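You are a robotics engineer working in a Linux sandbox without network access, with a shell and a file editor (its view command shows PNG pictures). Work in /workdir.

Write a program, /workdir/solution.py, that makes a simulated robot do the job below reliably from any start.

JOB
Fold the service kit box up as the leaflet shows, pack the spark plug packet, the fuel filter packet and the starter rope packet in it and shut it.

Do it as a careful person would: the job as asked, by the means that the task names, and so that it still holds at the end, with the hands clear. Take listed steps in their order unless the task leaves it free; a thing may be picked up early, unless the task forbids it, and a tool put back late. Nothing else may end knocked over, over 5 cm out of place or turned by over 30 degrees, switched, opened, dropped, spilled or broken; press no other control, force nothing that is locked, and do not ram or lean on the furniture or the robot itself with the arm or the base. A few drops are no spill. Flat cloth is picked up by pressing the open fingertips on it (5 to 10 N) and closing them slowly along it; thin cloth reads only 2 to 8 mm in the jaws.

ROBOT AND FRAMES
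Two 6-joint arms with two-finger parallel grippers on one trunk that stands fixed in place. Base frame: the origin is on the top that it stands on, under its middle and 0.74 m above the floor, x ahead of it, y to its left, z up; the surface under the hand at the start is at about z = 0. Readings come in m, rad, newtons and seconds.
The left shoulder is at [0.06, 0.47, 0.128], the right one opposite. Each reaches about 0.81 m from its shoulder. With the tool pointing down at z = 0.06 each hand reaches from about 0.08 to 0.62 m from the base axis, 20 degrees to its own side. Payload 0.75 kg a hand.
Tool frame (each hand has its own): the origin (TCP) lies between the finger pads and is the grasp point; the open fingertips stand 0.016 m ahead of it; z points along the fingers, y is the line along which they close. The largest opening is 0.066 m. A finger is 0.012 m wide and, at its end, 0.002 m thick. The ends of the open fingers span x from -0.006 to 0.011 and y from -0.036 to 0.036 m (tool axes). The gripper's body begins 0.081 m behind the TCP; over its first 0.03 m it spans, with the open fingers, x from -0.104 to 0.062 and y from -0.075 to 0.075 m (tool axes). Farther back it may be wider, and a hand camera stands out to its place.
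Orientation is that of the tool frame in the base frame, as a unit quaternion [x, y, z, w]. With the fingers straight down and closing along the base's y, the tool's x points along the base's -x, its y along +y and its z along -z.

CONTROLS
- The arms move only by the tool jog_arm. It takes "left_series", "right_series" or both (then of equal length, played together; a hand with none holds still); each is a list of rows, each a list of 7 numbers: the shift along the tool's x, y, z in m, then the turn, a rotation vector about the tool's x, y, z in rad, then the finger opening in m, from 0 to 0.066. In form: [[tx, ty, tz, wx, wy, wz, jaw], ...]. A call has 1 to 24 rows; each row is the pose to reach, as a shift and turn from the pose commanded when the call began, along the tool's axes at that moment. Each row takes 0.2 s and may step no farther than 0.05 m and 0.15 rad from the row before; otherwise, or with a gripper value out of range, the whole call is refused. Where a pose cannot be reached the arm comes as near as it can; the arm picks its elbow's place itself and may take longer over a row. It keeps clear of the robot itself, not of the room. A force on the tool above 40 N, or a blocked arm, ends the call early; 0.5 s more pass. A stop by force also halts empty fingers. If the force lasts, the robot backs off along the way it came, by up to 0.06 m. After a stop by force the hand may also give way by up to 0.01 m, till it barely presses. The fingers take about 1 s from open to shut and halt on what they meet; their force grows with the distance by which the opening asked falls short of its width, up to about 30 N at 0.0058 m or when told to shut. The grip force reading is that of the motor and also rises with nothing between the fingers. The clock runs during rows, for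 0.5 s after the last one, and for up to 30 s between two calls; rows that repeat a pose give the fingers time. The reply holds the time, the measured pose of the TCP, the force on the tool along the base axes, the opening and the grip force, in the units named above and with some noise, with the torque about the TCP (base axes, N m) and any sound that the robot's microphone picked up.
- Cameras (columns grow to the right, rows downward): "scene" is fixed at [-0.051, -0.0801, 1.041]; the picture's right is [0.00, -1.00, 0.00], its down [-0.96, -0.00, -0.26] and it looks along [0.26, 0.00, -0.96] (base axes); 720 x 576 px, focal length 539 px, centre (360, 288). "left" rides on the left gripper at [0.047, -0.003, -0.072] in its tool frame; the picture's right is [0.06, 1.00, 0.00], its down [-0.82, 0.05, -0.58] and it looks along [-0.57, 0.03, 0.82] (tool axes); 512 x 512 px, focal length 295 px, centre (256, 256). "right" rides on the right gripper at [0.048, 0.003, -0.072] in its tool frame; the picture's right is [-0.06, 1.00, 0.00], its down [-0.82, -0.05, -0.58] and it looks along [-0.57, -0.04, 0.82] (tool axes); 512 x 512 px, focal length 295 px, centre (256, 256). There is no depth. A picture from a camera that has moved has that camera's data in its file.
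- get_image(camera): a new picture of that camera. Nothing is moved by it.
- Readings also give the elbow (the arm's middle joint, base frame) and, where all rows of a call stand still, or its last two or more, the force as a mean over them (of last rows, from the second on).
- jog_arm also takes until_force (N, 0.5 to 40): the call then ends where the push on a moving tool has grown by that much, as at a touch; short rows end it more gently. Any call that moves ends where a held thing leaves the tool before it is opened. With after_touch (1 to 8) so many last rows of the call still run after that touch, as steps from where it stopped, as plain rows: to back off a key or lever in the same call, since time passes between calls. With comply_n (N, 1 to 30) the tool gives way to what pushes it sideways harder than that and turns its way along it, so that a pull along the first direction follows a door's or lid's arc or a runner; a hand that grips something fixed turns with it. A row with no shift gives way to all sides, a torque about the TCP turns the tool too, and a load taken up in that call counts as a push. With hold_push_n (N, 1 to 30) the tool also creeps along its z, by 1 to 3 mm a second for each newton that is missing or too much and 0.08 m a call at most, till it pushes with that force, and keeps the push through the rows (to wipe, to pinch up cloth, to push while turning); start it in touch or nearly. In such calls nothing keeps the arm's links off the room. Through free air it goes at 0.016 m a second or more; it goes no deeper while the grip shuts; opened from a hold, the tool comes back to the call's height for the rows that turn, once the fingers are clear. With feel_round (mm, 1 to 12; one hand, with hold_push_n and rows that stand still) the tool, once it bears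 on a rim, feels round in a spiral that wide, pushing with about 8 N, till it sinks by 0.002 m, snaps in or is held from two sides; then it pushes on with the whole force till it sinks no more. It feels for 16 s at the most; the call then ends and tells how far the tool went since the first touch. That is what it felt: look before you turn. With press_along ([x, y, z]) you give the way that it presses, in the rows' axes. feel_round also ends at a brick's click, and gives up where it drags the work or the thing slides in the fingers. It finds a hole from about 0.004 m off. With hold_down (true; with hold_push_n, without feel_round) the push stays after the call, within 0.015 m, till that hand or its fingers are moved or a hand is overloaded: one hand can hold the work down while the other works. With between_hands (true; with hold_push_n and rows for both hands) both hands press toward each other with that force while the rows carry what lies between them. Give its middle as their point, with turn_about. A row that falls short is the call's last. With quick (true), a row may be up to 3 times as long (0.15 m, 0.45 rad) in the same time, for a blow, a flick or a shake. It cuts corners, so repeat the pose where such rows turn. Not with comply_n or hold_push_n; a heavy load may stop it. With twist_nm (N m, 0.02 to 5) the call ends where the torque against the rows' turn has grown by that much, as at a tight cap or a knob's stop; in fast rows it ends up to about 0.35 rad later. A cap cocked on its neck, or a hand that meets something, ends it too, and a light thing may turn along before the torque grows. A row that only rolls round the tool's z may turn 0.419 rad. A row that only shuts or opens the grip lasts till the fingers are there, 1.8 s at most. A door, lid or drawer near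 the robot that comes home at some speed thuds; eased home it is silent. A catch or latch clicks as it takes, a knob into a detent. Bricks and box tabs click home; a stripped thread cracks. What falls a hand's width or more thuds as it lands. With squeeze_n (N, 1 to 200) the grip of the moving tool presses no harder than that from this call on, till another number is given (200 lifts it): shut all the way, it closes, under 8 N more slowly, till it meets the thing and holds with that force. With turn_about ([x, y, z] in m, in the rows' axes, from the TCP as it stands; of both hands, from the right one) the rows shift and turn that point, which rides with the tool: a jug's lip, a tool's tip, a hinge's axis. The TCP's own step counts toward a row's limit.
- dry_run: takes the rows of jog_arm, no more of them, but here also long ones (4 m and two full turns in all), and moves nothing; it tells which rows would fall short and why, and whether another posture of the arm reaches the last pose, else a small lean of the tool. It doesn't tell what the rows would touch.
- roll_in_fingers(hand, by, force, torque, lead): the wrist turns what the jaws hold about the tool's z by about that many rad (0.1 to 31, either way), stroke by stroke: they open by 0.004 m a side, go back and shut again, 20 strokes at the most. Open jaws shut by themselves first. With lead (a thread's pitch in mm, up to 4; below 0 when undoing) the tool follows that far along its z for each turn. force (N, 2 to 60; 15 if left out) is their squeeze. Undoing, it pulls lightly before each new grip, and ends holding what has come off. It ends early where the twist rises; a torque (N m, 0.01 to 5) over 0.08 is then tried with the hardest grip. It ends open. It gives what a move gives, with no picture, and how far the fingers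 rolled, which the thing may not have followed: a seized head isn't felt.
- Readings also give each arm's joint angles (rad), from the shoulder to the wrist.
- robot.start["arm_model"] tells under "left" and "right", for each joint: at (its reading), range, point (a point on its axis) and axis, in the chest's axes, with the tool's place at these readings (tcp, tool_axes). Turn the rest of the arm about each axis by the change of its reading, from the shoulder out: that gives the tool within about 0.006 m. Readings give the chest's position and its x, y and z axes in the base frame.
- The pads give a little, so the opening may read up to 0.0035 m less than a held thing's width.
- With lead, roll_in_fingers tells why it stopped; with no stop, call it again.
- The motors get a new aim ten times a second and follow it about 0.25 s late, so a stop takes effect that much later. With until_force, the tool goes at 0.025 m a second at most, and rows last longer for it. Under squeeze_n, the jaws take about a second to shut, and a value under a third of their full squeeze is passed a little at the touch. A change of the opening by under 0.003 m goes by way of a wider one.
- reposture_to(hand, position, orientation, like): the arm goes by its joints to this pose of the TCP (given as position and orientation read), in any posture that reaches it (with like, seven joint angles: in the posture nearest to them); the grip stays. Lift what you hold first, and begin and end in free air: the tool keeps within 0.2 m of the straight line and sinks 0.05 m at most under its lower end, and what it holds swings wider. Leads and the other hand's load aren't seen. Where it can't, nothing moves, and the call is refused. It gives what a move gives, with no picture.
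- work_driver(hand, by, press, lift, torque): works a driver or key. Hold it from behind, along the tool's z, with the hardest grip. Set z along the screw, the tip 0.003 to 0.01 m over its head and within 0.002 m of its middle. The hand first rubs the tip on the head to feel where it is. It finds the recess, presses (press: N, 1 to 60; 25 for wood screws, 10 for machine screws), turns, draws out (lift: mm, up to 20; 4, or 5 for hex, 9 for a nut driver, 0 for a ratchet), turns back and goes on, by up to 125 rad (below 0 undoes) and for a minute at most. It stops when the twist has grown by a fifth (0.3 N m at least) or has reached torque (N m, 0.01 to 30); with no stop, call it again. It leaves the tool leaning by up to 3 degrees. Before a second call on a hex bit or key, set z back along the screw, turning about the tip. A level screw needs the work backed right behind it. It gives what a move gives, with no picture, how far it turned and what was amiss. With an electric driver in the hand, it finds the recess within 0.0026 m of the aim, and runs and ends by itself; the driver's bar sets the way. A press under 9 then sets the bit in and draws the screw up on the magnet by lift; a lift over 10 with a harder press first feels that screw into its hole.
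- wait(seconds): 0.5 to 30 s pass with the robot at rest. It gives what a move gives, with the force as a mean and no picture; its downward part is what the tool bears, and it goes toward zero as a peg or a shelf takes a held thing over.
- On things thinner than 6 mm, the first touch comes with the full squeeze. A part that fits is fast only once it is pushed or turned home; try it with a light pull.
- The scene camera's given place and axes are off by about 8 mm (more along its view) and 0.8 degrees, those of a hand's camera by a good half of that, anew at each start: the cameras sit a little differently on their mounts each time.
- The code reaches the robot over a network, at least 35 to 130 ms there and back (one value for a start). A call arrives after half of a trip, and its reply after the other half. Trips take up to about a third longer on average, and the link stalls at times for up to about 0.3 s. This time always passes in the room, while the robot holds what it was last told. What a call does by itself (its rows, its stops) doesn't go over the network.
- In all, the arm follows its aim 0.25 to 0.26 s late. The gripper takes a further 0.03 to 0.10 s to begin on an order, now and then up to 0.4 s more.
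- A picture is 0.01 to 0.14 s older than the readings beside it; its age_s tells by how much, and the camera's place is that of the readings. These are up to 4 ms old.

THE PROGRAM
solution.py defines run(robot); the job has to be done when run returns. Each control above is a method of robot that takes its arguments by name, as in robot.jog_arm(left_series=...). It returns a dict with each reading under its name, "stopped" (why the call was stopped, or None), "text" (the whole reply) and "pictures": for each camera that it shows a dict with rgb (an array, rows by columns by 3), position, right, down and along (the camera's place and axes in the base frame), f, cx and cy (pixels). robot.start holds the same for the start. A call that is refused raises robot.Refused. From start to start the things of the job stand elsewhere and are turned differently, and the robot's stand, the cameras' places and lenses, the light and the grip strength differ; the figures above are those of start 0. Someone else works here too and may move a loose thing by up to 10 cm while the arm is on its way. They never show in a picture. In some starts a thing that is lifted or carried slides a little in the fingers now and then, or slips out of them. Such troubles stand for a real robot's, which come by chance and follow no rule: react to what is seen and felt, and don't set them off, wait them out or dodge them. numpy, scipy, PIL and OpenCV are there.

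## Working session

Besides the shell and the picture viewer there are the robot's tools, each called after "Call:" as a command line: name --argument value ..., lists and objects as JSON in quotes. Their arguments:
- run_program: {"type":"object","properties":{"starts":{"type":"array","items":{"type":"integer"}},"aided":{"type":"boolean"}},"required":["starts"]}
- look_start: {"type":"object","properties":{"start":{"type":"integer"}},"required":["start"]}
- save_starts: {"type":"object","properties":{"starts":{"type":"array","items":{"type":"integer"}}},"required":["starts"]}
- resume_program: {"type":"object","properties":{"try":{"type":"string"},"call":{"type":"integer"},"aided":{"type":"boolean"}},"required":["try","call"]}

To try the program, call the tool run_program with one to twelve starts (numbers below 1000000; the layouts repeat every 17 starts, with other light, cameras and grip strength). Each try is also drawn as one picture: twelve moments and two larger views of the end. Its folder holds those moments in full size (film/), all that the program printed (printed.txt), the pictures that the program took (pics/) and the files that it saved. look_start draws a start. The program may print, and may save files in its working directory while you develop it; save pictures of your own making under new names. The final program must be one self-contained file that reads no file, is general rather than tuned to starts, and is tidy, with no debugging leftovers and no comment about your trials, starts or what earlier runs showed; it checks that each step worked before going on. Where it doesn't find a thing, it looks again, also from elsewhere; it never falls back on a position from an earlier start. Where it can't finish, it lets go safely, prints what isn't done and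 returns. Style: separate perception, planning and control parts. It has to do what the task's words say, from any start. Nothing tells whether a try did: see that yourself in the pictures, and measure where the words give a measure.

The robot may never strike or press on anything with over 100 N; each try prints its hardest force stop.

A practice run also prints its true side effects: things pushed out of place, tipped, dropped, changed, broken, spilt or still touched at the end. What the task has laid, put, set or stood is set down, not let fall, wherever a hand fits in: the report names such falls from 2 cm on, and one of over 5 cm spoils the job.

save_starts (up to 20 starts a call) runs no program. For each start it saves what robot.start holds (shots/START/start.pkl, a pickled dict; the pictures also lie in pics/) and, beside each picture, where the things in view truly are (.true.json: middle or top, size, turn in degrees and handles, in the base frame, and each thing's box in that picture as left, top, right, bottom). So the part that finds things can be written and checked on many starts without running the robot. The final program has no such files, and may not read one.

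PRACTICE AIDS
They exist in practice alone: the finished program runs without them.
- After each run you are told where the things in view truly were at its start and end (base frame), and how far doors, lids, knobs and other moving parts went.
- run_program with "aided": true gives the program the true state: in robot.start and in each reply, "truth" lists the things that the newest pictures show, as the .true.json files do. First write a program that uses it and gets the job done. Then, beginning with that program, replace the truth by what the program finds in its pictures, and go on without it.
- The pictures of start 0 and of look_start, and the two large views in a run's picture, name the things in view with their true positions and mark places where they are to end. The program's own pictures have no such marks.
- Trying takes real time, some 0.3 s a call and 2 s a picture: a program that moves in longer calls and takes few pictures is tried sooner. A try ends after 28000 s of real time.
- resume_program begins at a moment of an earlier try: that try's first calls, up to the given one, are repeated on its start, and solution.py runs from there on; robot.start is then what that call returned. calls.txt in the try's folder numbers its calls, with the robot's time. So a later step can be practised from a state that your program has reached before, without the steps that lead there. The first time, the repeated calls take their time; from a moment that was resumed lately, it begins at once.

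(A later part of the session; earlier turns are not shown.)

Call:
run_program --starts '[0,1,2,3,4,7,8,10]' --aided true

```text
start 0: the program ran to its end; ended at 1315 s after 557 calls; force stops 2, the hardest at 40 N; side effects: none; picture: runs/077_start0/film.png
truly, at the start (base frame, m): service kit box middle [0.088, -0.216, 0.002], turned -149.0 degrees; spark plug packet middle [0.183, 0.001, 0.01], turned -55.0 degrees; service kit box inside top [0.089, -0.217, 0.003], turned -149.0 degrees; fuel filter packet middle [0.273, -0.101, 0.01], turned 14.0 degrees; starter rope packet middle [0.484, 0.134, 0.009], turned -99.0 degrees; service kit box left front ear middle [0.145, -0.078, 0.002], turned to -0.0 degrees (shut 90.0, open 0.0); service kit box left side middle [0.191, -0.153, 0.002], turned to 0.0 degrees (shut 90.0, open 0.0); service kit box lid flap middle [0.214, -0.421, 0.002], turned to 0.0 degrees (shut 90.0, open 0.0); service kit box left lid wing middle [0.269, -0.302, 0.002], turned to 0.0 degrees (shut 90.0, open 0.0); service kit box lid middle [0.174, -0.357, 0.002], turned to -0.0 degrees (shut 90.0, open 0.0); service kit box left back ear middle [0.235, -0.225, 0.002], turned to 0.0 degrees (shut 90.0, open 0.0); box leaflet middle [0.521, -0.185, 0.133], turned -80.0 degrees; service kit box back wall middle [0.133, -0.288, 0.002], turned to -0.0 degrees (shut 90.0, open 0.0); service kit box front wall middle [0.044, -0.143, 0.002], turned to -0.0 degrees (shut 90.0, open 0.0); service kit box wall top middle [0.03, -0.12, 0.002], turned to -0.0 degrees (shut 90.0, open 0.0); service kit box inner wall middle [0.016, -0.097, 0.002], turned to -0.0 degrees (shut 90.0, open 0.0)
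truly, at the end (base frame, m): service kit box middle [0.176, -0.102, 0.002], turned -153.0 degrees; spark plug packet middle [0.23, -0.08, 0.013], turned 117.0 degrees; service kit box inside top [0.177, -0.104, 0.003], turned -153.0 degrees; fuel filter packet middle [0.134, -0.128, 0.013], turned 117.0 degrees; starter rope packet middle [0.184, -0.105, 0.012], turned -62.0 degrees; yellow spray tip middle [0.17, 0.38, 0.008], turned -95.0 degrees; red spray tip middle [0.13, 0.3, 0.008], turned -83.0 degrees; service kit box back wall middle [0.205, -0.158, 0.025], turned to 87.3 degrees (shut 90.0, open 0.0); service kit box right lid wing middle [0.096, -0.148, 0.031], turned to 89.3 degrees (shut 90.0, open 0.0); service kit box lid middle [0.179, -0.108, 0.048], turned to 93.2 degrees (shut 90.0, open 0.0); service kit box right side middle [0.09, -0.146, 0.025], turned to 89.4 degrees (shut 90.0, open 0.0); box leaflet middle [0.521, -0.185, 0.133], turned -80.0 degrees; service kit box left side middle [0.262, -0.058, 0.025], turned to 89.4 degrees (shut 90.0, open 0.0)
truly, parts that move: service kit box left front ear turns from 90 (shut) to 0 (open) degrees: -0 at the start, -45 to 161.1 on the way, 89.6 at the end; service kit box left side turns from 90 (shut) to 0 (open) degrees: 0 at the start, 0 to 152.1 on the way, 89.4 at the end; service kit box lid flap turns from 90 (shut) to 0 (open) degrees: 0 at the start, 0 to 112.9 on the way, 86.4 at the end; service kit box left lid wing turns from 90 (shut) to 0 (open) degrees: 0 at the start, 0 to 172 on the way, 88.8 at the end; service kit box lid turns from 90 (shut) to 0 (open) degrees: -0 at the start, -0.2 to 93.2 on the way, 93.2 at the end; service kit box left back ear turns from 90 (shut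) to 0 (open) degrees: 0 at the start, -44.9 to 160.3 on the way, 89.4 at the end; service kit box back wall turns from 90 (shut) to 0 (open) degrees: -0 at the start, -0.3 to 90.5 on the way, 87.3 at the end; service kit box front wall turns from 90 (shut) to 0 (open) degrees: -0 at the start, -2.1 to 90.8 on the way, 89.4 at the end
The box is folded, packed and shut.

start 1: the program ran to its end; ended at 1272 s after 558 calls; force stops 4, the hardest at 40 N; side effects: none; picture: runs/077_start1/film.png
truly, at the start (base frame, m): service kit box middle [0.155, -0.15, 0.002], turned 98.0 degrees; spark plug packet middle [0.206, 0.146, 0.01], turned 4.0 degrees; service kit box inside top [0.154, -0.15, 0.003], turned 98.0 degrees; starter rope packet middle [0.497, 0.194, 0.009], turned 32.0 degrees; service kit box inner wall middle [0.292, -0.13, 0.002], turned to -0.0 degrees (shut 90.0, open 0.0); service kit box wall top middle [0.266, -0.134, 0.002], turned to -0.0 degrees (shut 90.0, open 0.0); service kit box front wall middle [0.24, -0.138, 0.002], turned to -0.0 degrees (shut 90.0, open 0.0); service kit box right front ear middle [0.225, -0.018, 0.002], turned to -0.0 degrees (shut 90.0, open 0.0); box leaflet middle [0.499, -0.295, 0.133], turned -104.0 degrees; service kit box left front ear middle [0.259, -0.256, 0.002], turned to -0.0 degrees (shut 90.0, open 0.0); service kit box right side middle [0.138, -0.031, 0.002], turned to 0.0 degrees (shut 90.0, open 0.0); service kit box left side middle [0.172, -0.269, 0.002], turned to 0.0 degrees (shut 90.0, open 0.0); service kit box back wall middle [0.071, -0.162, 0.002], turned to -0.0 degrees (shut 90.0, open 0.0); service kit box right back ear middle [0.054, -0.043, 0.002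], turned to 0.0 degrees (shut 90.0, open 0.0); yellow spray tip middle [0.22, 0.43, 0.008], turned -95.0 degrees; service kit box left back ear middle [0.088, -0.28, 0.002], turned to 0.0 degrees (shut 90.0, open 0.0)
truly, at the end (base frame, m): service kit box middle [0.28, -0.074, 0.002], turned 11.0 degrees; spark plug packet middle [0.421, 0.436, 0.01], turned 179.0 degrees; service kit box inside top [0.279, -0.072, 0.003], turned 11.0 degrees; fuel filter packet middle [0.333, 0.526, 0.01], turned -120.0 degrees; starter rope packet middle [0.333, 0.438, 0.009], turned 30.0 degrees; box leaflet middle [0.499, -0.295, 0.133], turned -104.0 degrees; service kit box wall top middle [0.298, -0.162, 0.042], turned to 32.8 degrees (shut 90.0, open 0.0); service kit box inner wall middle [0.293, -0.142, 0.054], turned to 72.5 degrees (shut 90.0, open 0.0); service kit box lid flap middle [0.232, 0.162, 0.002], turned to 0.0 degrees (shut 90.0, open 0.0); service kit box left front ear middle [0.225, -0.146, 0.026], turned to 85.5 degrees (shut 90.0, open 0.0); service kit box front wall middle [0.295, -0.148, 0.02], turned to 52.3 degrees (shut 90.0, open 0.0); service kit box right front ear middle [0.36, -0.119, 0.027], turned to 85.8 degrees (shut 90.0, open 0.0); service kit box right lid wing middle [0.353, 0.113, 0.002], turned to 0.3 degrees (shut 90.0, open 0.0); service kit box left side middle [0.184, -0.093, 0.025], turned to 87.6 degrees (shut 90.0, open 0.0); service kit box lid middle [0.247, 0.088, 0.002], turned to -0.1 degrees (shut 90.0, open 0.0)
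truly, parts that move: service kit box inner wall turns from 90 (shut) to 0 (open) degrees: -0 at the start, -0 to 124.6 on the way, 72.5 at the end; service kit box wall top turns from 90 (shut) to 0 (open) degrees: -0 at the start, -0.5 to 58.4 on the way, 32.8 at the end; service kit box front wall turns from 90 (shut) to 0 (open) degrees: -0 at the start, -0.9 to 90.6 on the way, 52.3 at the end; service kit box right front ear turns from 90 (shut) to 0 (open) degrees: -0 at the start, -45.8 to 162.2 on the way, 85.8 at the end; service kit box left front ear turns from 90 (shut) to 0 (open) degrees: -0 at the start, -53 to 161.4 on the way, 85.5 at the end; service kit box right side turns from 90 (shut) to 0 (open) degrees: 0 at the start, 0 to 152.5 on the way, 85.6 at the end; service kit box left side turns from 90 (shut) to 0 (open) degrees: 0 at the start, -0.1 to 153 on the way, 87.6 at the end; service kit box back wall turns from 90 (shut) to 0 (open) degrees: -0 at the start, -1.2 to 3.9 on the way, 0.1 at the end
Not done: folding the box up, packing the starter rope packet, packing the fuel filter packet, packi

start 2: the program ran to its end; ended at 1374 s after 609 calls; force stops 6, the hardest at 40 N; side effects: none; picture: runs/077_start2/film.png
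truly, at the start (base frame, m): service kit box middle [0.085, -0.26, 0.002], turned -67.0 degrees; spark plug packet middle [0.264, 0.067, 0.01], turned 56.0 degrees; service kit box inside top [0.087, -0.26, 0.003], turned -67.0 degrees; fuel filter packet middle [0.416, 0.094, 0.01], turned 124.0 degrees; service kit box left lid wing middle [0.197, -0.094, 0.002], turned to 0.0 degrees (shut 90.0, open 0.0); service kit box lid flap middle [0.307, -0.166, 0.002], turned to 0.0 degrees (shut 90.0, open 0.0); service kit box right lid wing middle [0.283, -0.295, 0.002], turned to 0.0 degrees (shut 90.0, open 0.0); service kit box left back ear middle [0.116, -0.117, 0.002], turned to 0.0 degrees (shut 90.0, open 0.0); service kit box lid middle [0.237, -0.195, 0.002], turned to -0.0 degrees (shut 90.0, open 0.0); box leaflet middle [0.567, -0.249, 0.133], turned -85.0 degrees; service kit box right back ear middle [0.21, -0.337, 0.002], turned to 0.0 degrees (shut 90.0, open 0.0); service kit box back wall middle [0.164, -0.227, 0.002], turned to -0.0 degrees (shut 90.0, open 0.0); service kit box right side middle [0.132, -0.371, 0.002], turned to 0.0 degrees (shut 90.0, open 0.0); service kit box left side middle [0.038, -0.15, 0.002], turned to 0.0 degrees (shut 90.0, open 0.0); red spray tip middle [0.18, 0.35, 0.008], turned -83.0 degrees; service kit box front wall middle [0.007, -0.294, 0.002], turned to -0.0 degrees (shut 90.0, open 0.0)
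truly, at the end (base frame, m): service kit box middle [0.257, 0.058, 0.002], turned 169.0 degrees; spark plug packet middle [0.418, 0.442, 0.01], turned -1.0 degrees; service kit box inside top [0.257, 0.056, 0.003], turned 169.0 degrees; fuel filter packet middle [0.33, 0.531, 0.01], turned 61.0 degrees; starter rope packet middle [0.327, 0.442, 0.009], turned 180.0 degrees; yellow spray tip middle [0.22, 0.43, 0.008], turned -95.0 degrees; red spray tip middle [0.18, 0.35, 0.008], turned -83.0 degrees; service kit box lid flap middle [0.213, -0.179, 0.002], turned to 0.0 degrees (shut 90.0, open 0.0); service kit box wall top middle [0.274, 0.148, 0.042], turned to 29.8 degrees (shut 90.0, open 0.0); service kit box inner wall middle [0.27, 0.128, 0.055], turned to 72.9 degrees (shut 90.0, open 0.0); service kit box front wall middle [0.271, 0.133, 0.02], turned to 51.3 degrees (shut 90.0, open 0.0); service kit box right front ear middle [0.2, 0.132, 0.028], turned to 82.8 degrees (shut 90.0, open 0.0); box leaflet middle [0.567, -0.249, 0.133], turned -85.0 degrees; service kit box left lid wing middle [0.334, -0.127, 0.002], turned to 0.1 degrees (shut 90.0, open 0.0); service kit box left front ear middle [0.337, 0.106, 0.027], turned to 84.1 degrees (shut 90.0, open 0.0); service kit box lid middle [0.227, -0.104, 0.002], turned to -0.0 degrees (shut 90.0, open 0.0)
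truly, parts that move: service kit box left lid wing turns from 90 (shut) to 0 (open) degrees: 0 at the start, 0 to 0.1 on the way, 0.1 at the end; service kit box lid flap turns from 90 (shut) to 0 (open) degrees: 0 at the start, 0 to 0 on the way, 0 at the end; service kit box right lid wing turns from 90 (shut) to 0 (open) degrees: 0 at the start, 0 to 0.6 on the way, 0.6 at the end; service kit box left back ear turns from 90 (shut) to 0 (open) degrees: 0 at the start, -77 to 162.5 on the way, 82.9 at the end; service kit box lid turns from 90 (shut) to 0 (open) degrees: -0 at the start, -0.3 to 0.4 on the way, -0 at the end; service kit box right back ear turns from 90 (shut) to 0 (open) degrees: 0 at the start, -35.1 to 154.2 on the way, 81.4 at the end; service kit box back wall turns from 90 (shut) to 0 (open) degrees: -0 at the start, -0.4 to 3.1 on the way, 0 at the end; service kit box right side turns from 90 (shut) to 0 (open) degrees: 0 at the start, 0 to 149.5 on the way, 84.3 at the end
Not done: folding the box up, packing the starter rope packet, packing the fuel filter packet, packi

start 3: the program ran to its end; ended at 3035 s after 1459 calls; force stops 2, the hardest at 41 N; side effects: none; picture: runs/077_start3/film.png
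truly, at the start (base frame, m): service kit box middle [0.193, -0.192, 0.002], turned -150.0 degrees; spark plug packet middle [0.338, 0.189, 0.01], turned 170.0 degrees; service kit box inside top [0.193, -0.194, 0.003], turned -150.0 degrees; fuel filter packet middle [0.252, 0.074, 0.01], turned 20.0 degrees; starter rope packet middle [0.367, 0.106, 0.009], turned -86.0 degrees; service kit box left side middle [0.297, -0.132, 0.002], turned to 0.0 degrees (shut 90.0, open 0.0); service kit box left back ear middle [0.339, -0.205, 0.002], turned to 0.0 degrees (shut 90.0, open 0.0); service kit box left front ear middle [0.252, -0.056, 0.002], turned to -0.0 degrees (shut 90.0, open 0.0); box leaflet middle [0.523, -0.197, 0.133], turned -82.0 degrees; service kit box left lid wing middle [0.371, -0.283, 0.002], turned to 0.0 degrees (shut 90.0, open 0.0); service kit box back wall middle [0.235, -0.266, 0.002], turned to -0.0 degrees (shut 90.0, open 0.0); service kit box front wall middle [0.15, -0.118, 0.002], turned to -0.0 degrees (shut 90.0, open 0.0); service kit box lid middle [0.276, -0.335, 0.002], turned to -0.0 degrees (shut 90.0, open 0.0); service kit box wall top middle [0.136, -0.095, 0.002], turned to -0.0 degrees (shut 90.0, open 0.0); service kit box inner wall middle [0.123, -0.072, 0.002], turned to -0.0 degrees (shut 90.0, open 0.0); service kit box lid flap middle [0.314, -0.4, 0.002], turned to 0.0 degrees (shut 90.0, open 0.0)
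truly, at the end (base frame, m): service kit box middle [0.174, 0.004, 0.002], turned 10.0 degrees; service kit box inside top [0.174, 0.005, 0.003], turned 10.0 degrees; fuel filter packet middle [0.405, 0.447, 0.01], turned 1.0 degrees; starter rope packet middle [0.314, 0.446, 0.009], turned -179.0 degrees; service kit box lid flap middle [0.131, 0.241, 0.002], turned to -0.0 degrees (shut 90.0, open 0.0); service kit box right lid wing middle [0.251, 0.189, 0.002], turned to 0.3 degrees (shut 90.0, open 0.0); service kit box lid middle [0.144, 0.166, 0.002], turned to -0.0 degrees (shut 90.0, open 0.0); box leaflet middle [0.523, -0.197, 0.133], turned -82.0 degrees; service kit box wall top middle [0.193, -0.098, 0.028], turned to 28.7 degrees (shut 90.0, open 0.0); service kit box inner wall middle [0.191, -0.087, 0.05], turned to 65.6 degrees (shut 90.0, open 0.0); service kit box left lid wing middle [0.036, 0.149, 0.002], turned to 0.1 degrees (shut 90.0, open 0.0); service kit box right back ear middle [0.234, 0.076, 0.027], turned to 85.0 degrees (shut 90.0, open 0.0); service kit box front wall middle [0.189, -0.077, 0.013], turned to 30.3 degrees (shut 90.0, open 0.0); service kit box back wall middle [0.159, 0.088, 0.002], turned to 0.0 degrees (shut 90.0, open 0.0)
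truly, parts that move: service kit box left side turns from 90 (shut) to 0 (open) degrees: 0 at the start, 0 to 151 on the way, 85.7 at the end; service kit box left back ear turns from 90 (shut) to 0 (open) degrees: 0 at the start, -40.4 to 160.3 on the way, 84.6 at the end; service kit box left front ear turns from 90 (shut) to 0 (open) degrees: -0 at the start, -40.5 to 153.6 on the way, 82.3 at the end; service kit box left lid wing turns from 90 (shut) to 0 (open) degrees: 0 at the start, 0 to 0.1 on the way, 0.1 at the end; service kit box back wall turns from 90 (shut) to 0 (open) degrees: -0 at the start, -0.4 to 2.3 on the way, 0 at the end; service kit box front wall turns from 90 (shut) to 0 (open) degrees: -0 at the start, -2.4 to 91 on the way, 30.3 at the end; service kit box lid turns from 90 (shut) to 0 (open) degrees: -0 at the start, -0.2 to 0.3 on the way, -0 at the end; service kit box wall top turns from 90 (shut) to 0 (open) degrees: -0 at the start, -0.6 to 58.7 on the way, 28.7 at the end
Not done: folding the box up, packing the starter rope packet, packing the fuel filter packet, packi

start 4: the program ran to its end; ended at 1576 s after 677 calls; force stops 7, the hardest at 40 N; side effects: none; picture: runs/077_start4/film.png
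truly, at the start (base frame, m): service kit box middle [0.214, -0.144, 0.002], turned -38.0 degrees; spark plug packet middle [0.087, 0.098, 0.01], turned 172.0 degrees; service kit box inside top [0.215, -0.143, 0.003], turned -38.0 degrees; fuel filter packet middle [0.237, 0.162, 0.01], turned 120.0 degrees; starter rope packet middle [0.677, 0.152, 0.009], turned 20.0 degrees; service kit box right back ear middle [0.36, -0.153, 0.002], turned to 0.0 degrees (shut 90.0, open 0.0); service kit box right side middle [0.308, -0.219, 0.002], turned to 0.0 degrees (shut 90.0, open 0.0); box leaflet middle [0.549, -0.132, 0.133], turned -105.0 degrees; service kit box right lid wing middle [0.404, -0.081, 0.002], turned to 0.0 degrees (shut 90.0, open 0.0); service kit box lid flap middle [0.363, 0.044, 0.002], turned to 0.0 degrees (shut 90.0, open 0.0); service kit box right front ear middle [0.253, -0.287, 0.002], turned to -0.0 degrees (shut 90.0, open 0.0); service kit box back wall middle [0.267, -0.077, 0.002], turned to -0.0 degrees (shut 90.0, open 0.0); service kit box left lid wing middle [0.232, 0.055, 0.002], turned to 0.0 degrees (shut 90.0, open 0.0); service kit box lid middle [0.316, -0.015, 0.002], turned to -0.0 degrees (shut 90.0, open 0.0); service kit box front wall middle [0.16, -0.211, 0.002], turned to -0.0 degrees (shut 90.0, open 0.0); service kit box wall top middle [0.144, -0.232, 0.002], turned to -0.0 degrees (shut 90.0, open 0.0)
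truly, at the end (base frame, m): service kit box inside top [0.215, 0.041, 0.003], turned -40.0 degrees; yellow spray tip middle [0.22, 0.43, 0.008], turned -95.0 degrees; red spray tip middle [0.18, 0.35, 0.008], turned -83.0 degrees; service kit box left lid wing middle [0.146, 0.103, 0.028], turned to 88.9 degrees (shut 90.0, open 0.0); service kit box back wall middle [0.254, 0.088, 0.025], turned to 87.8 degrees (shut 90.0, open 0.0); service kit box left side middle [0.14, 0.101, 0.025], turned to 89.8 degrees (shut 90.0, open 0.0)
truly, parts that move: service kit box right back ear turns from 90 (shut) to 0 (open) degrees: 0 at the start, -63.9 to 159.9 on the way, 89.4 at the end; service kit box right side turns from 90 (shut) to 0 (open) degrees: 0 at the start, 0 to 157.7 on the way, 89.8 at the end; service kit box right lid wing turns from 90 (shut) to 0 (open) degrees: 0 at the start, 0 to 172 on the way, 88.9 at the end; service kit box lid flap turns from 90 (shut) to 0 (open) degrees: 0 at the start, 0 to 107.1 on the way, 84.1 at the end; service kit box right front ear turns from 90 (shut) to 0 (open) degrees: -0 at the start, -63.9 to 154.8 on the way, 89.6 at the end; service kit box back wall turns from 90 (shut) to 0 (open) degrees: -0 at the start, -3 to 90.6 on the way, 87.8 at the end; service kit box left lid wing turns from 90 (shut) to 0 (open) degrees: 0 at the start, 0 to 172 on the way, 88.9 at the end; service kit box lid turns from 90 (shut) to 0 (open) degrees: -0 at the start, -0.1 to 95.5 on the way, 95.5 at the end
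The box is folded, packed and shut.

start 7: the program ran to its end; ended at 1042 s after 466 calls; force stops 2, the hardest at 40 N; side effects: none; picture: runs/077_start7/film.png
truly, at the start (base frame, m): service kit box middle [0.177, -0.262, 0.002], turned 119.0 degrees; spark plug packet middle [0.287, 0.094, 0.01], turned -1.0 degrees; service kit box inside top [0.176, -0.263, 0.003], turned 119.0 degrees; fuel filter packet middle [0.123, -0.02, 0.01], turned 100.0 degrees; starter rope packet middle [0.474, 0.135, 0.009], turned 76.0 degrees; box leaflet middle [0.46, -0.183, 0.133], turned -86.0 degrees; service kit box right front ear middle [0.195, -0.114, 0.002], turned to -0.0 degrees (shut 90.0, open 0.0); service kit box inner wall middle [0.298, -0.194, 0.002], turned to -0.0 degrees (shut 90.0, open 0.0); service kit box left front ear middle [0.312, -0.324, 0.002], turned to -0.0 degrees (shut 90.0, open 0.0); service kit box wall top middle [0.275, -0.207, 0.002], turned to -0.0 degrees (shut 90.0, open 0.0); service kit box front wall middle [0.251, -0.22, 0.002], turned to -0.0 degrees (shut 90.0, open 0.0); service kit box left side middle [0.236, -0.367, 0.002], turned to 0.0 degrees (shut 90.0, open 0.0); service kit box right side middle [0.118, -0.157, 0.002], turned to 0.0 degrees (shut 90.0, open 0.0); service kit box left back ear middle [0.162, -0.408, 0.002], turned to 0.0 degrees (shut 90.0, open 0.0); service kit box back wall middle [0.103, -0.303, 0.002], turned to -0.0 degrees (shut 90.0, open 0.0); red spray tip middle [0.18, 0.35, 0.008], turned -83.0 degrees
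truly, at the end (base frame, m): service kit box middle [0.143, -0.121, 0.002], turned 117.0 degrees; spark plug packet middle [0.331, 0.524, 0.01], turned 0.0 degrees; service kit box inside top [0.141, -0.121, 0.003], turned 117.0 degrees; fuel filter packet middle [0.422, 0.436, 0.01], turned 30.0 degrees; starter rope packet middle [0.333, 0.436, 0.009], turned -1.0 degrees; yellow spray tip middle [0.22, 0.43, 0.008], turned -95.0 degrees; red spray tip middle [0.18, 0.35, 0.008], turned -83.0 degrees; service kit box left side middle [0.187, -0.206, 0.025], turned to 89.7 degrees (shut 90.0, open 0.0); service kit box left lid wing middle [0.044, -0.295, 0.002], turned to 0.3 degrees (shut 90.0, open 0.0); service kit box left back ear middle [0.123, -0.21, 0.025], turned to 87.7 degrees (shut 90.0, open 0.0); box leaflet middle [0.46, -0.183, 0.133], turned -86.0 degrees; service kit box wall top middle [0.195, -0.094, 0.049], turned to 87.2 degrees (shut 90.0, open 0.0); service kit box back wall middle [0.067, -0.16, 0.002], turned to -0.0 degrees (shut 90.0, open 0.0); service kit box inner wall middle [0.192, -0.095, 0.026], turned to 91.9 degrees (shut 90.0, open 0.0); service kit box front wall middle [0.198, -0.092, 0.025], turned to 89.4 degrees (shut 90.0, open 0.0); service kit box lid middle [-0.004, -0.196, 0.002], turned to 0.0 degrees (shut 90.0, open 0.0)
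truly, parts that move: service kit box right front ear turns from 90 (shut) to 0 (open) degrees: -0 at the start, -44.3 to 156.7 on the way, 89.6 at the end; service kit box inner wall turns from 90 (shut) to 0 (open) degrees: -0 at the start, -0 to 109.4 on the way, 91.9 at the end; service kit box left front ear turns from 90 (shut) to 0 (open) degrees: -0 at the start, -76.1 to 161.7 on the way, 89.6 at the end; service kit box wall top turns from 90 (shut) to 0 (open) degrees: -0 at the start, -0.5 to 98.5 on the way, 87.2 at the end; service kit box front wall turns from 90 (shut) to 0 (open) degrees: -0 at the start, -1.8 to 90.9 on the way, 89.4 at the end; service kit box left side turns from 90 (shut) to 0 (open) degrees: 0 at the start, 0 to 160.6 on the way, 89.7 at the end; service kit box right side turns from 90 (shut) to 0 (open) degrees: 0 at the start, 0 to 152.2 on the way, 89 at the end; service kit box left back ear turns from 90 (shut) to 0 (open) degrees: 0 at the start, -76.1 to 160.2 on the way, 87.7 at the end
Not done: folding the box up, packing the starter rope packet, packing the fuel filter packet, packi

start 8: the program ran to its end; ended at 74 s after 36 calls; force stops 0; side effects: none; picture: runs/077_start8/film.png
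truly, at the start (base frame, m): service kit box middle [0.163, -0.199, 0.002], turned 169.0 degrees; spark plug packet middle [0.101, 0.035, 0.01], turned -152.0 degrees; service kit box inside top [0.162, -0.2, 0.003], turned 169.0 degrees; fuel filter packet middle [0.387, -0.049, 0.01], turned 133.0 degrees; starter rope packet middle [0.254, 0.125, 0.009], turned 109.0 degrees; service kit box inner wall middle [0.19, -0.063, 0.002], turned to -0.0 degrees (shut 90.0, open 0.0); service kit box wall top middle [0.185, -0.089, 0.002], turned to -0.0 degrees (shut 90.0, open 0.0); service kit box left front ear middle [0.298, -0.137, 0.002], turned to -0.0 degrees (shut 90.0, open 0.0); service kit box front wall middle [0.179, -0.115, 0.002], turned to -0.0 degrees (shut 90.0, open 0.0); service kit box left side middle [0.281, -0.222, 0.002], turned to 0.0 degrees (shut 90.0, open 0.0); service kit box right front ear middle [0.062, -0.089, 0.002], turned to -0.0 degrees (shut 90.0, open 0.0); service kit box left back ear middle [0.264, -0.305, 0.002], turned to 0.0 degrees (shut 90.0, open 0.0); service kit box left lid wing middle [0.237, -0.385, 0.002], turned to 0.0 degrees (shut 90.0, open 0.0); box leaflet middle [0.567, -0.152, 0.133], turned -97.0 degrees; service kit box back wall middle [0.146, -0.282, 0.002], turned to -0.0 degrees (shut 90.0, open 0.0); service kit box lid middle [0.13, -0.361, 0.002], turned to -0.0 degrees (shut 90.0, open 0.0)
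truly, at the end (base frame, m): service kit box middle [0.163, -0.199, 0.002], turned 169.0 degrees; spark plug packet middle [0.101, 0.035, 0.01], turned -152.0 degrees; service kit box inside top [0.162, -0.2, 0.003], turned 169.0 degrees; fuel filter packet middle [0.387, -0.049, 0.01], turned 133.0 degrees; starter rope packet middle [0.254, 0.125, 0.009], turned 109.0 degrees; service kit box left lid wing middle [0.237, -0.385, 0.002], turned to 0.0 degrees (shut 90.0, open 0.0); yellow spray tip middle [0.22, 0.38, 0.008], turned -95.0 degrees; service kit box lid flap middle [0.116, -0.435, 0.002], turned to 0.0 degrees (shut 90.0, open 0.0); service kit box left back ear middle [0.264, -0.305, 0.002], turned to 0.0 degrees (shut 90.0, open 0.0); service kit box lid middle [0.13, -0.361, 0.002], turned to -0.0 degrees (shut 90.0, open 0.0); red spray tip middle [0.18, 0.3, 0.008], turned -83.0 degrees; service kit box back wall middle [0.146, -0.282, 0.002], turned to -0.0 degrees (shut 90.0, open 0.0); service kit box left side middle [0.281, -0.222, 0.002], turned to 0.0 degrees (shut 90.0, open 0.0); service kit box right lid wing middle [0.023, -0.342, 0.002], turned to 0.0 degrees (shut 90.0, open 0.0); service kit box right back ear middle [0.029, -0.258, 0.002], turned to 0.0 degrees (shut 90.0, open 0.0); service kit box left front ear middle [0.298, -0.137, 0.002], turned to -0.0 degrees (shut 90.0, open 0.0)
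truly, parts that move: service kit box inner wall turns from 90 (shut) to 0 (open) degrees: -0 at the start, -0 to -0 on the way, -0 at the end; service kit box wall top turns from 90 (shut) to 0 (open) degrees: -0 at the start, -0 to -0 on the way, -0 at the end; service kit box left front ear turns from 90 (shut) to 0 (open) degrees: -0 at the start, -0 to -0 on the way, -0 at the end; service kit box front wall turns from 90 (shut) to 0 (open) degrees: -0 at the start, -0 to -0 on the way, -0 at the end; service kit box left side turns from 90 (shut) to 0 (open) degrees: 0 at the start, 0 to 0 on the way, 0 at the end; service kit box right front ear turns from 90 (shut) to 0 (open) degrees: -0 at the start, -0 to -0 on the way, -0 at the end; service kit box left back ear turns from 90 (shut) to 0 (open) degrees: 0 at the start, 0 to 0 on the way, 0 at the end; service kit box left lid wing turns from 90 (shut) to 0 (open) degrees: 0 at the start, 0 to 0 on the way, 0 at the end
Not done: folding the box up, packing the starter rope packet, packing the fuel filter packet, packi

start 10: the program ran to its end; ended at 1551 s after 695 calls; force stops 16, the hardest at 51 N; side effects: none; picture: runs/077_start10/film.png
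truly, at the start (base frame, m): service kit box middle [0.18, -0.239, 0.002], turned -102.0 degrees; spark plug packet middle [0.24, -0.025, 0.01], turned -101.0 degrees; service kit box inside top [0.181, -0.239, 0.003], turned -102.0 degrees; fuel filter packet middle [0.519, 0.091, 0.01], turned 172.0 degrees; starter rope packet middle [0.243, 0.171, 0.009], turned 89.0 degrees; service kit box left lid wing middle [0.367, -0.167, 0.002], turned to 0.0 degrees (shut 90.0, open 0.0); service kit box lid middle [0.341, -0.273, 0.002], turned to -0.0 degrees (shut 90.0, open 0.0); service kit box left back ear middle [0.287, -0.139, 0.002], turned to 0.0 degrees (shut 90.0, open 0.0); service kit box lid flap middle [0.415, -0.289, 0.002], turned to 0.0 degrees (shut 90.0, open 0.0); box leaflet middle [0.566, -0.27, 0.133], turned -84.0 degrees; service kit box back wall middle [0.263, -0.257, 0.002], turned to -0.0 degrees (shut 90.0, open 0.0); service kit box left side middle [0.205, -0.121, 0.002], turned to 0.0 degrees (shut 90.0, open 0.0); service kit box right lid wing middle [0.321, -0.381, 0.002], turned to 0.0 degrees (shut 90.0, open 0.0); service kit box right back ear middle [0.237, -0.374, 0.002], turned to 0.0 degrees (shut 90.0, open 0.0); service kit box left front ear middle [0.119, -0.103, 0.002], turned to -0.0 degrees (shut 90.0, open 0.0); service kit box right side middle [0.155, -0.356, 0.002], turned to 0.0 degrees (shut 90.0, open 0.0)
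truly, at the end (base frame, m): service kit box middle [0.21, -0.05, 0.002], turned 11.0 degrees; spark plug packet middle [0.316, 0.536, 0.01], turned -178.0 degrees; service kit box inside top [0.209, -0.049, 0.003], turned 11.0 degrees; fuel filter packet middle [0.406, 0.443, 0.01], turned -89.0 degrees; starter rope packet middle [0.313, 0.446, 0.009], turned 0.0 degrees; yellow spray tip middle [0.22, 0.43, 0.008], turned -95.0 degrees; red spray tip middle [0.18, 0.35, 0.008], turned -83.0 degrees; service kit box lid flap middle [0.163, 0.186, 0.002], turned to -0.0 degrees (shut 90.0, open 0.0); service kit box wall top middle [0.228, -0.139, 0.041], turned to 51.6 degrees (shut 90.0, open 0.0); box leaflet middle [0.566, -0.27, 0.133], turned -84.0 degrees; service kit box inner wall middle [0.223, -0.117, 0.051], turned to 60.9 degrees (shut 90.0, open 0.0); service kit box front wall middle [0.225, -0.125, 0.02], turned to 50.6 degrees (shut 90.0, open 0.0); service kit box right lid wing middle [0.284, 0.136, 0.002], turned to 0.2 degrees (shut 90.0, open 0.0); service kit box left front ear middle [0.154, -0.124, 0.027], turned to 84.0 degrees (shut 90.0, open 0.0); service kit box right front ear middle [0.291, -0.097, 0.028], turned to 83.5 degrees (shut 90.0, open 0.0); service kit box lid middle [0.177, 0.112, 0.002], turned to -0.0 degrees (shut 90.0, open 0.0)
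truly, parts that move: service kit box left lid wing turns from 90 (shut) to 0 (open) degrees: 0 at the start, 0 to 0.2 on the way, 0.2 at the end; service kit box lid turns from 90 (shut) to 0 (open) degrees: -0 at the start, -0.1 to 0.5 on the way, -0 at the end; service kit box left back ear turns from 90 (shut) to 0 (open) degrees: 0 at the start, -48.1 to 159.8 on the way, 83.7 at the end; service kit box lid flap turns from 90 (shut) to 0 (open) degrees: 0 at the start, 0 to 0 on the way, -0 at the end; service kit box back wall turns from 90 (shut) to 0 (open) degrees: -0 at the start, -0.4 to 5.7 on the way, 0 at the end; service kit box left side turns from 90 (shut) to 0 (open) degrees: 0 at the start, 0 to 153.1 on the way, 86 at the end; service kit box right lid wing turns from 90 (shut) to 0 (open) degrees: 0 at the start, 0 to 0.3 on the way, 0.2 at the end; service kit box right back ear turns from 90 (shut) to 0 (open) degrees: 0 at the start, -40.9 to 163.3 on the way, 82.5 at the end
Not done: folding the box up, packing the starter rope packet, packing the fuel filter packet, packi
```

```bash
cd /workdir; python3 dev/sm.py 077
```

```text
077_start0 t1303 c106: <6 look failed scene> Cst s Cfu s Csp lift@90r:RS11 {!row 10 (right hand): 40 N.} fold@100r/6:RS84 lift@128r:LS14 fold@147l:LS85 pinc@166r:LBE82 pinc@180r:RFE83 SLIDE@191 d d d pinc@223r:RBE84 pinc@245r:LFE83 <266 look failed left> lift@268l:IW5 fold@278l:FW48,WT56(50),IW1(8) roll@295l:FW49,WT83(55),IW16(48),RS88(85) roll@320l:FW89,WT86(77),IW93(102) {[344] heard click, click} {!row 8 (left hand): 40 N.} latc@342l/4:FW89,WT86,IW93 SLIDE@357 d lift@372r:LW13 fold@384r:LW90 pinc@402r:LBE88 lift@424r:RW14 fold@434r:RW92 SLIDE@443 d d pinc@467r:BW34 pinc@483r:flap50 Cstin Cfuin s Cspin shut@544r:BW87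,lid93,flap87 {The box is folded, packed and shut.}
077_start1 t1241 c118: <6 look failed scene> Cst Cfu s s Csp lift@85r:LS13 {!row 10 (right hand): 40 N.} fold@96r:LS81 {!row 3 (right hand): 40 N.} fold@117r:LS87 {!row 10 (left hand): 40 N.} lift@139l:RS0 {!row 10 (left hand): 40 N.} lift@162l:RS0 SLIDE@173 d d lift@198r:RS22 fold@216l:RS85 pinc@234r:RBE85 pinc@254l:RFE85 pinc@273r:LBE81 pinc@292r:LFE85 lift@312l:IW0 lift@322l:IW4 lift@332l:WT1(4),IW19 fold@342l:FW48,WT-0(6),IW54(48) roll@364l:FW50,WT41(28),IW58(70) roll@377l:FW52,WT31,IW70 roll@399l:FW53,WT29(32),IW74,RS89(86) SLIDE@411 d d roll@438l/4:FW51,WT84(32),IW17(72),RBE81(84) roll@463l:FW51,WT53(33),IW52(72) roll@475l:FW52,WT26(33),IW78(72) SLIDE@485 d d d d d roll@533r:FW51,WT48(33),IW58(72) {Giving up, as inner wall has been tried too often.} {Not done: folding the box up, packing the starter rope packet, packing the fuel filter packet, packing the spa}
077_start10 t1521 c155: <6 look failed scene> Cst s Cfu Csp SLIDE@70 d d lift@95r:RS5 {!row 9 (right hand): 40 N.} fold@114r:RS83 lift@136r:LS19 fold@153l:LS85 pinc@172r:LBE84 pinc@191r:RFE84 pinc@211r:LFE82 pinc@223r:RBE83 {!row 9 (left hand): 40 N.} lift@244l:IW4 {!row 9 (left hand): 40 N.} lift@264l:IW3 {!row 9 (left hand): 40 N.} lift@285l:IW0 {!row 10 (left hand): 40 N.} lift@305l:IW3 SLIDE@317 d d <335 look failed right> {!row 10 (left hand): 40 N.} lift@343l:IW0 {!row 10 (left hand): 40 N.} lift@365l:IW3 {!row 2 (left hand): 40 N.} lift@387l:IW5(1) {!row 9 (left hand): 40 N.} lift@408l:IW0 SLIDE@420 d d lift@445l:WT-1(5),IW13(3) fold@456l:WT-1(4),IW8(1) fold@467l:WT1(6),IW9(4) fold@477l:FW50,WT29(37),IW15(6) {!row 11 (right hand): 40 N.} roll@495l:FW51,WT40(51),IW71(60) {!row 12 (left hand): 48 N.} roll@519l:FW48,WT45(52),IW67(61) {!row 15 (left hand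): 42 N.} roll@541l:FW44(48),WT73(52),IW45(61) SLIDE@552 d {!row 14 (left hand): 51 N.} roll@572l:FW44,WT70(52),IW41(60) {!row 10 (right hand): 40 N.} roll@593l:FW36(40),WT67(52),IW48(61) SLIDE@608 d d d d {!row 14 (right hand): 43 N.} roll@647r/4:FW50,WT46(52),IW67(61) {!row 13 (right hand): 40 N.} roll@670r:FW50,WT56(52),IW57(61) {Giving up, as inner wall has been tried too often.} {Not done: folding the box up, packing the starter rope packet, packing the fuel filter packet, packing the spa}
077_start2 t1339 c133: <6 look failed scene> Cst Cfu Csp SLIDE@67 d d d d lift@105l:LS7 {!row 9 (left hand): 40 N.} fold@115l:LS82 fold@137l:LS89 lift@156l:RS13 fold@176r:RS83 pinc@195l:LBE83 pinc@209l:RBE82 pinc@231l:LFE88(84) pinc@250l:RFE83 {!row 10 (right hand): 40 N.} lift@270r:IW4(1) {!row 9 (right hand): 40 N.} lift@290r:IW0 {!row 9 (right hand): 40 N.} lift@310r:IW0 {!row 9 (right hand): 40 N.} lift@330r:IW0 {!row 10 (right hand): 40 N.} lift@350r:IW4(1) SLIDE@363 d d lift@388r:IW17 fold@398r:FW47,WT40(28),IW12(22) <410 look failed left> roll@417r:FW48(52),WT56(31),IW48(68) roll@429r:FW51,WT40(32),IW63(71) roll@451r:FW52,WT31,IW73 roll@472r:FW51,WT39(33),IW66(72) SLIDE@484 d roll@502r:FW49(52),WT54(33),IW53(73) roll@523r:FW50,WT28(20),IW74(64) roll@552r:FW49(52),WT53(30),IW53(73) SLIDE@564 d d d d {Giving up, as inner wall has been tried too often.} {Not done: folding the box up, packing the starter rope packet, packing the fuel filter packet, packing the spa}
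077_start3 t3013 c414: <6 look failed scene> Cst Cfu Csp <75 look failed left> lift@82r:LS15 fold@92r:LS85 lift@113r:RS12 {!row 10 (right hand): 40 N.} fold@123r:RS84 pinc@147r:LBE85 pinc@161r:RFE84 pinc@181r:LFE83 SLIDE@192 d d pinc@217r:RBE85 <237 look failed left> lift@239l:IW-3(-1) lift@249l:IW0 <260 look failed left> lift@262l:IW14 fold@272l:FW51,WT14(25),IW38(29) roll@292l:FW52,WT28,IW67 roll@304l:FW56(52),WT1(31),IW97(70) roll@316l:FW53,WT29(32),IW74 SLIDE@326 d roll@341l:FW45(52),WT67(33),IW48(72),RS88(85) <359 look failed right> {!row 1 (left hand): 41 N.} roll@366l:FW42,WT53(33),IW53(72) {!the right hand did not come down on the card.} SLIDE@387 d {!the right hand did not come down on the card.} {!the right hand did not come down on the card.} SLIDE@412 d d d d <444 look failed right> <445 look failed scene> d <452 look failed right> <453 look failed scene> d <460 look failed right> <461 look failed scene> d <468 look failed right> <469 look failed scene> d <476 look failed right> <477 look failed scene> d <484 look failed right> <485 look failed scene> d <492 look failed right> <493 look failed scene> d <500 look failed right> <501 look failed scene> d <508 look failed right> <509 look failed scene> d <516 look failed right> <517 look failed scene> d <524 look failed right> <525 look failed scene> d <532 look failed right> <533 look failed scene> d <540 look failed right> <541 look failed scene> SLIDE@541 d <548 look failed right> <549 look failed scene> d <556 look failed right> <557 look failed scene> d <564 look failed right> <565 look failed scene> d <572 look failed right> <573 look failed scene> d <580 look failed right> <581 look failed scene> d <588 look failed right> <589 look failed scene> d <596 look failed right> <597 look failed scene> d <604 look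 failed right> <605 look failed scene> d <612 look failed right> <613 look failed scene> d <620 look failed right> <621 look failed scene> d <628 look failed right> <629 look failed scene> d <636 look failed right> <637 look failed scene> d <644 look failed right> <645 look failed scene> d <652 look failed right> <653 look failed scene> d <660 look failed right> <661 look failed scene> d <668 look failed right> <669 look failed scene> SLIDE@669 d <676 look failed right> <677 look failed scene> d <684 look failed right> <685 look failed scene> d <692 look failed right> <693 look failed scene> d <700 look failed right> <701 look failed scene> d <708 look failed right> <709 look failed scene> d <716 look failed right> <717 look failed scene> d <724 look failed right> <725 look failed scene> d <732 look failed right> <733 look failed scene> d <740 look failed right> <741 look failed scene> d <748 look failed right> <749 look failed scene> d <756 look failed right> <757 look failed scene> d <764 look failed right> <765 look failed scene> d <772 look failed right> <773 look failed scene> d <780 look failed right> <781 look failed scene> d <788 look failed right> <789 look failed scene> d <796 look failed right> <797 look failed scene> SLIDE@797 d <804 look failed right> <805 look failed scene> d <812 look failed right> <813 look failed scene> d <820 look failed right> <821 look failed scene> d <828 look failed right> <829 look failed scene> d <836 look failed right> <837 look failed scene> d <844 look failed right> <845 look failed scene> d <852 look failed right> <853 look failed scene> d <860 look failed right> <861 look failed scene> d <868 look failed right> <869 look failed scene> d <876 look failed right> <877 look failed scene> d <884 look failed right> <885 look failed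 scene> d <892 look failed right> <893 look failed scene> d <900 look failed right> <901 look failed scene> d <908 look failed right> <909 look failed scene> d <916 look failed right> <917 look failed scene> d <924 look failed right> <925 look failed scene> SLIDE@925 d <932 look failed right> <933 look failed scene> d <940 look failed right> <941 look failed scene> d <948 look failed right> <949 look failed scene> d <956 look failed right> <957 look failed scene> d <964 look failed right> <965 look failed scene> d <972 look failed right> <973 look failed scene> d <980 look failed right> <981 look failed scene> d <988 look failed right> <989 look failed scene> d <996 look failed right> <997 look failed scene> d <1004 look failed right> <1005 look failed scene> d <1012 look failed right> <1013 look failed scene> d <1020 look failed right> <1021 look failed scene> d <1028 look failed right> <1029 look failed scene> d <1036 look failed right> <1037 look failed scene> d <1044 look failed right> <1045 look failed scene> d <1052 look failed right> <1053 look failed scene> SLIDE@1053 d <1060 look failed right> <1061 look failed scene> d <1068 look failed right> <1069 look failed scene> d <1076 look failed right> <1077 look failed scene> d <1084 look failed right> <1085 look failed scene> d <1092 look failed right> <1093 look failed scene> d <1100 look failed right> <1101 look failed scene> d <1108 look failed right> <1109 look failed scene> d <1116 look failed right> <1117 look failed scene> d <1124 look failed right> <1125 look failed scene> d <1132 look failed right> <1133 look failed scene> d <1140 look failed right> <1141 look failed scene> d <1148 look failed right> <1149 look failed scene> d <1156 look failed right> <1157 look failed scene> d <1164 look failed right> <1165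 look failed scene> d <1172 look failed right> <1173 look failed scene> d <1180 look failed right> <1181 look failed scene> SLIDE@1181 d <1188 look failed right> <1189 look failed scene> d <1196 look failed right> <1197 look failed scene> d <1204 look failed right> <1205 look failed scene> d <1212 look failed right> <1213 look failed scene> d <1220 look failed right> <1221 look failed scene> d <1228 look failed right> <1229 look failed scene> d <1236 look failed right> <1237 look failed scene> d <1244 look failed right> <1245 look failed scene> d <1252 look failed right> <1253 look failed scene> d <1260 look failed right> <1261 look failed scene> d <1268 look failed right> <1269 look failed scene> d <1276 look failed right> <1277 look failed scene> d <1284 look failed right> <1285 look failed scene> d <1292 look failed right> <1293 look failed scene> d <1300 look failed right> <1301 look failed scene> d <1308 look failed right> <1309 look failed scene> SLIDE@1309 d <1316 look failed right> <1317 look failed scene> d <1324 look failed right> <1325 look failed scene> d <1332 look failed right> <1333 look failed scene> d <1340 look failed right> <1341 look failed scene> d <1348 look failed right> <1349 look failed scene> d <1356 look failed right> <1357 look failed scene> d <1364 look failed right> <1365 look failed scene> d <1372 look failed right> <1373 look failed scene> d <1380 look failed right> <1381 look failed scene> d <1388 look failed right> <1389 look failed scene> d <1396 look failed right> <1397 look failed scene> d d <1419 look failed right> roll@1421r:FW29,WT42(30),IW59(70) <1435 look failed left> roll@1442r:FW26(30),WT65(29),IW33(66),LS90(86) {Giving up, as inner wall has been tried too often.} {Not done: folding the box up, packing the starter rope packet,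 packing the fuel filter packet, packing the spa}
077_start4 t1570 c136: <6 look failed scene> s Cst Cfu Csp lift@78r:RS15 fold@88r:RS85 {!row 8 (left hand): 40 N.} lift@107r/4:LS0 lift@133r:LS10 SLIDE@143 d d {!row 9 (left hand): 40 N.} fold@165l/4:LS82 fold@189l:LS89 pinc@207l:LBE83 pinc@227l:LFE83 pinc@246r:RFE82 pinc@267l:RBE82 <281 look failed left> {!row 10 (right hand): 40 N.} lift@288r:IW0 {!row 9 (right hand): 40 N.} lift@310r:IW0 <325 look failed left> {!row 10 (right hand): 40 N.} lift@332r:IW0 {!row 9 (right hand): 40 N.} lift@354r:IW0 {!row 10 (right hand): 40 N.} lift@376r:IW0 SLIDE@389 d d lift@413r:IW7(4) fold@431r:FW48,WT31(50),IW27(7) <444 look failed left> roll@451r:FW90,WT86(80),IW93(99) {[475] heard click, click} latc@473r:FW91,WT86(94),IW93(85) lift@491l:RW32 fold@502l:IW92(85),RW90 <514 look failed left> pinc@521r:WT88(94),IW91(85),LBE90 pinc@540r:RBE89 lift@559l:LW11 fold@569l:LW92 SLIDE@577 d pinc@594l:WT92(94),IW88(85),BW35 pinc@611l:flap49 Cstin Cfuin Cspin shut@664l:BW87,lid91(96),flap90(84) {The box is folded, packed and shut.}
077_start7 t1025 c105: <6 look failed scene> Cst Cfu Csp lift@75r:LS13 fold@85r/5:LS92(89) SLIDE@101 d <112 look failed right> d <122 look failed left> lift@129r:LBE-51(-37),RS14 fold@140r:LBE-51(-37),RS85 pinc@157r:LBE83 pinc@169r:RBE83 SLIDE@180 d d pinc@203r:LFE83 pinc@223l:RFE83 lift@243l:IW0 lift@253l:IW0 lift@263l:IW0 {[281] left hand out of reach, approached as far as the arm can row 2 (row 2: the arm would meet the robot's bo} {!the arm left hand out of reach, approached as far as the arm can.} lift@293r:WT0(5),IW9(4) fold@313l:FW54(49),WT14(50),IW39(6) roll@330l:FW89,WT86(80),IW93(99) {[344] heard click, click} {!row 7 (left hand): 40 N.} latc@345l/5:FW90,WT86,IW93 pinc@370r:LBE88 {!row 6 (left hand): 40 N.} {[408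] left hand out of reach, approached as far as the arm can row 9 (row 9: the arm would meet the robot's bo} lift@390r/5:RW0 {!the arm left hand out of reach, approached as far as the arm can.} {[409] REFUSED reposture_to it found no way there; nothing moved} {[410] left hand out of reach, approached as far as the arm can row 1 (row 1: the arm would meet the robot's bo} lift@390r:RW0 {!the arm left hand out of reach, approached as far as the arm can.} {[411] REFUSED reposture_to it found no way there; nothing moved} {[412] left hand out of reach, approached as far as the arm can row 1 (row 1: the arm would meet the robot's bo} lift@390r:RW0 {!the arm left hand out of reach, approached as far as the arm can.} {[413] REFUSED reposture_to it found no way there; nothing moved} {[414] left hand out of reach, approached as far as the arm can row 1 (row 1: the arm would meet the robot's bo} lift@390r:RW0 {!the arm left hand out of reach, approached as far as the arm can.} {[415] REFUSED reposture_to it found no way there; nothing moved} {[416] left hand out of reach, approached as far as the arm can row 1 (row 1: the arm would meet the robot's bo} lift@390r:RW0 {!the arm left hand out of reach, approached as far as the arm can.} {[417] REFUSED reposture_to it found no way there; nothing moved} {[418] left hand out of reach, approached as far as the arm can row 1 (row 1: the arm would meet the robot's bo} lift@390r:RW0 {!the arm left hand out of reach, approached as far as the arm can.} {[419] REFUSED reposture_to it found no way there; nothing moved} {[420] left hand out of reach, approached as far as the arm can row 1 (row 1: the arm would meet the robot's bo} lift@390r:RW0 {!the arm left hand out of reach, approached as far as the arm can.} {[421] REFUSED reposture_to it found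 no way there; nothing moved} {[422] left hand out of reach, approached as far as the arm can row 1 (row 1: the arm would meet the robot's bo} lift@390r:RW0 {!the arm left hand out of reach, approached as far as the arm can.} {[423] REFUSED reposture_to it found no way there; nothing moved} {[424] left hand out of reach, approached as far as the arm can row 1 (row 1: the arm would meet the robot's bo} lift@390r:RW0 {!the arm left hand out of reach, approached as far as the arm can.} {[425] REFUSED reposture_to it found no way there; nothing moved} {[426] left hand out of reach, approached as far as the arm can row 1 (row 1: the arm would meet the robot's bo} lift@390r:RW0 {!the arm left hand out of reach, approached as far as the arm can.} {[427] REFUSED reposture_to it found no way there; nothing moved} {[428] left hand out of reach, approached as far as the arm can row 1 (row 1: the arm would meet the robot's bo} lift@390r:RW0 {!the arm left hand out of reach, approached as far as the arm can.} {[429] REFUSED reposture_to it found no way there; nothing moved} {[430] left hand out of reach, approached as far as the arm can row 1 (row 1: the arm would meet the robot's bo} lift@390r:RW0 {!the arm left hand out of reach, approached as far as the arm can.} {[431] REFUSED reposture_to it found no way there; nothing moved} {[432] left hand out of reach, approached as far as the arm can row 1 (row 1: the arm would meet the robot's bo} lift@390r:RW0 {!the arm left hand out of reach, approached as far as the arm can.} {[433] REFUSED reposture_to it found no way there; nothing moved} {[434] left hand out of reach, approached as far as the arm can row 1 (row 1: the arm would meet the robot's bo} lift@390r:RW0 {!the arm left hand out of reach, approached as far as the arm can.} {[435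] REFUSED reposture_to it found no way there; nothing moved} {[436] left hand out of reach, approached as far as the arm can row 1 (row 1: the arm would meet the robot's bo} lift@390r:RW0 {!the arm left hand out of reach, approached as far as the arm can.} {[437] REFUSED reposture_to it found no way there; nothing moved} {[438] left hand out of reach, approached as far as the arm can row 1 (row 1: the arm would meet the robot's bo} lift@390r:RW0 {!the arm left hand out of reach, approached as far as the arm can.} {[439] REFUSED reposture_to it found no way there; nothing moved} {[440] left hand out of reach, approached as far as the arm can row 1 (row 1: the arm would meet the robot's bo} lift@390r:RW0 {!the arm left hand out of reach, approached as far as the arm can.} {[441] REFUSED reposture_to it found no way there; nothing moved} {[442] left hand out of reach, approached as far as the arm can row 1 (row 1: the arm would meet the robot's bo} lift@390r:RW0 {!the arm left hand out of reach, approached as far as the arm can.} {[443] REFUSED reposture_to it found no way there; nothing moved} {[444] left hand out of reach, approached as far as the arm can row 1 (row 1: the arm would meet the robot's bo} lift@390r:RW0 {!the arm left hand out of reach, approached as far as the arm can.} {[445] REFUSED reposture_to it found no way there; nothing moved} {[446] left hand out of reach, approached as far as the arm can row 1 (row 1: the arm would meet the robot's bo} lift@390r:RW0 {!the arm left hand out of reach, approached as far as the arm can.} {[447] REFUSED reposture_to it found no way there; nothing moved} {[448] left hand out of reach, approached as far as the arm can row 1 (row 1: the arm would meet the robot's bo} lift@390r:RW0 {!the arm left hand out of reach, approached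 as far as the arm can.} {[449] REFUSED reposture_to it found no way there; nothing moved} {[450] left hand out of reach, approached as far as the arm can row 1 (row 1: the arm would meet the robot's bo} lift@390r:RW0 {!the arm left hand out of reach, approached as far as the arm can.} {[451] REFUSED reposture_to it found no way there; nothing moved} {[452] left hand out of reach, approached as far as the arm can row 1 (row 1: the arm would meet the robot's bo} lift@390r:RW0 {!the arm left hand out of reach, approached as far as the arm can.} {[453] REFUSED reposture_to it found no way there; nothing moved} {[454] left hand out of reach, approached as far as the arm can row 1 (row 1: the arm would meet the robot's bo} lift@390r:RW0 {!the arm left hand out of reach, approached as far as the arm can.} {[455] REFUSED reposture_to it found no way there; nothing moved} {[456] left hand out of reach, approached as far as the arm can row 1 (row 1: the arm would meet the robot's bo} lift@390r:RW0 {!the arm left hand out of reach, approached as far as the arm can.} {[457] REFUSED reposture_to it found no way there; nothing moved} {[458] left hand out of reach, approached as far as the arm can row 1 (row 1: the arm would meet the robot's bo} lift@390r:RW0 {!the arm left hand out of reach, approached as far as the arm can.} {[459] REFUSED reposture_to it found no way there; nothing moved} {[460] left hand out of reach, approached as far as the arm can row 1 (row 1: the arm would meet the robot's bo} lift@390r:RW0 {!the arm left hand out of reach, approached as far as the arm can.} {[461] REFUSED reposture_to it found no way there; nothing moved} {[462] left hand out of reach, approached as far as the arm can row 1 (row 1: the arm would meet the robot's bo} lift@390r:RW0 {!the arm left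 hand out of reach, approached as far as the arm can.} {Giving up, as the arm left hand out of reach, approached as far as the arm can.} {[463] REFUSED reposture_to it found no way there; nothing moved} {Not done: folding the box up, packing the starter rope packet, packing the fuel filter packet, packing the spa}
077_start8 t1025 c105: {Giving up, as the left camera does not show the carton.} {Not done: folding the box up, packing the starter rope packet, packing the fuel filter packet, packing the spa}
```

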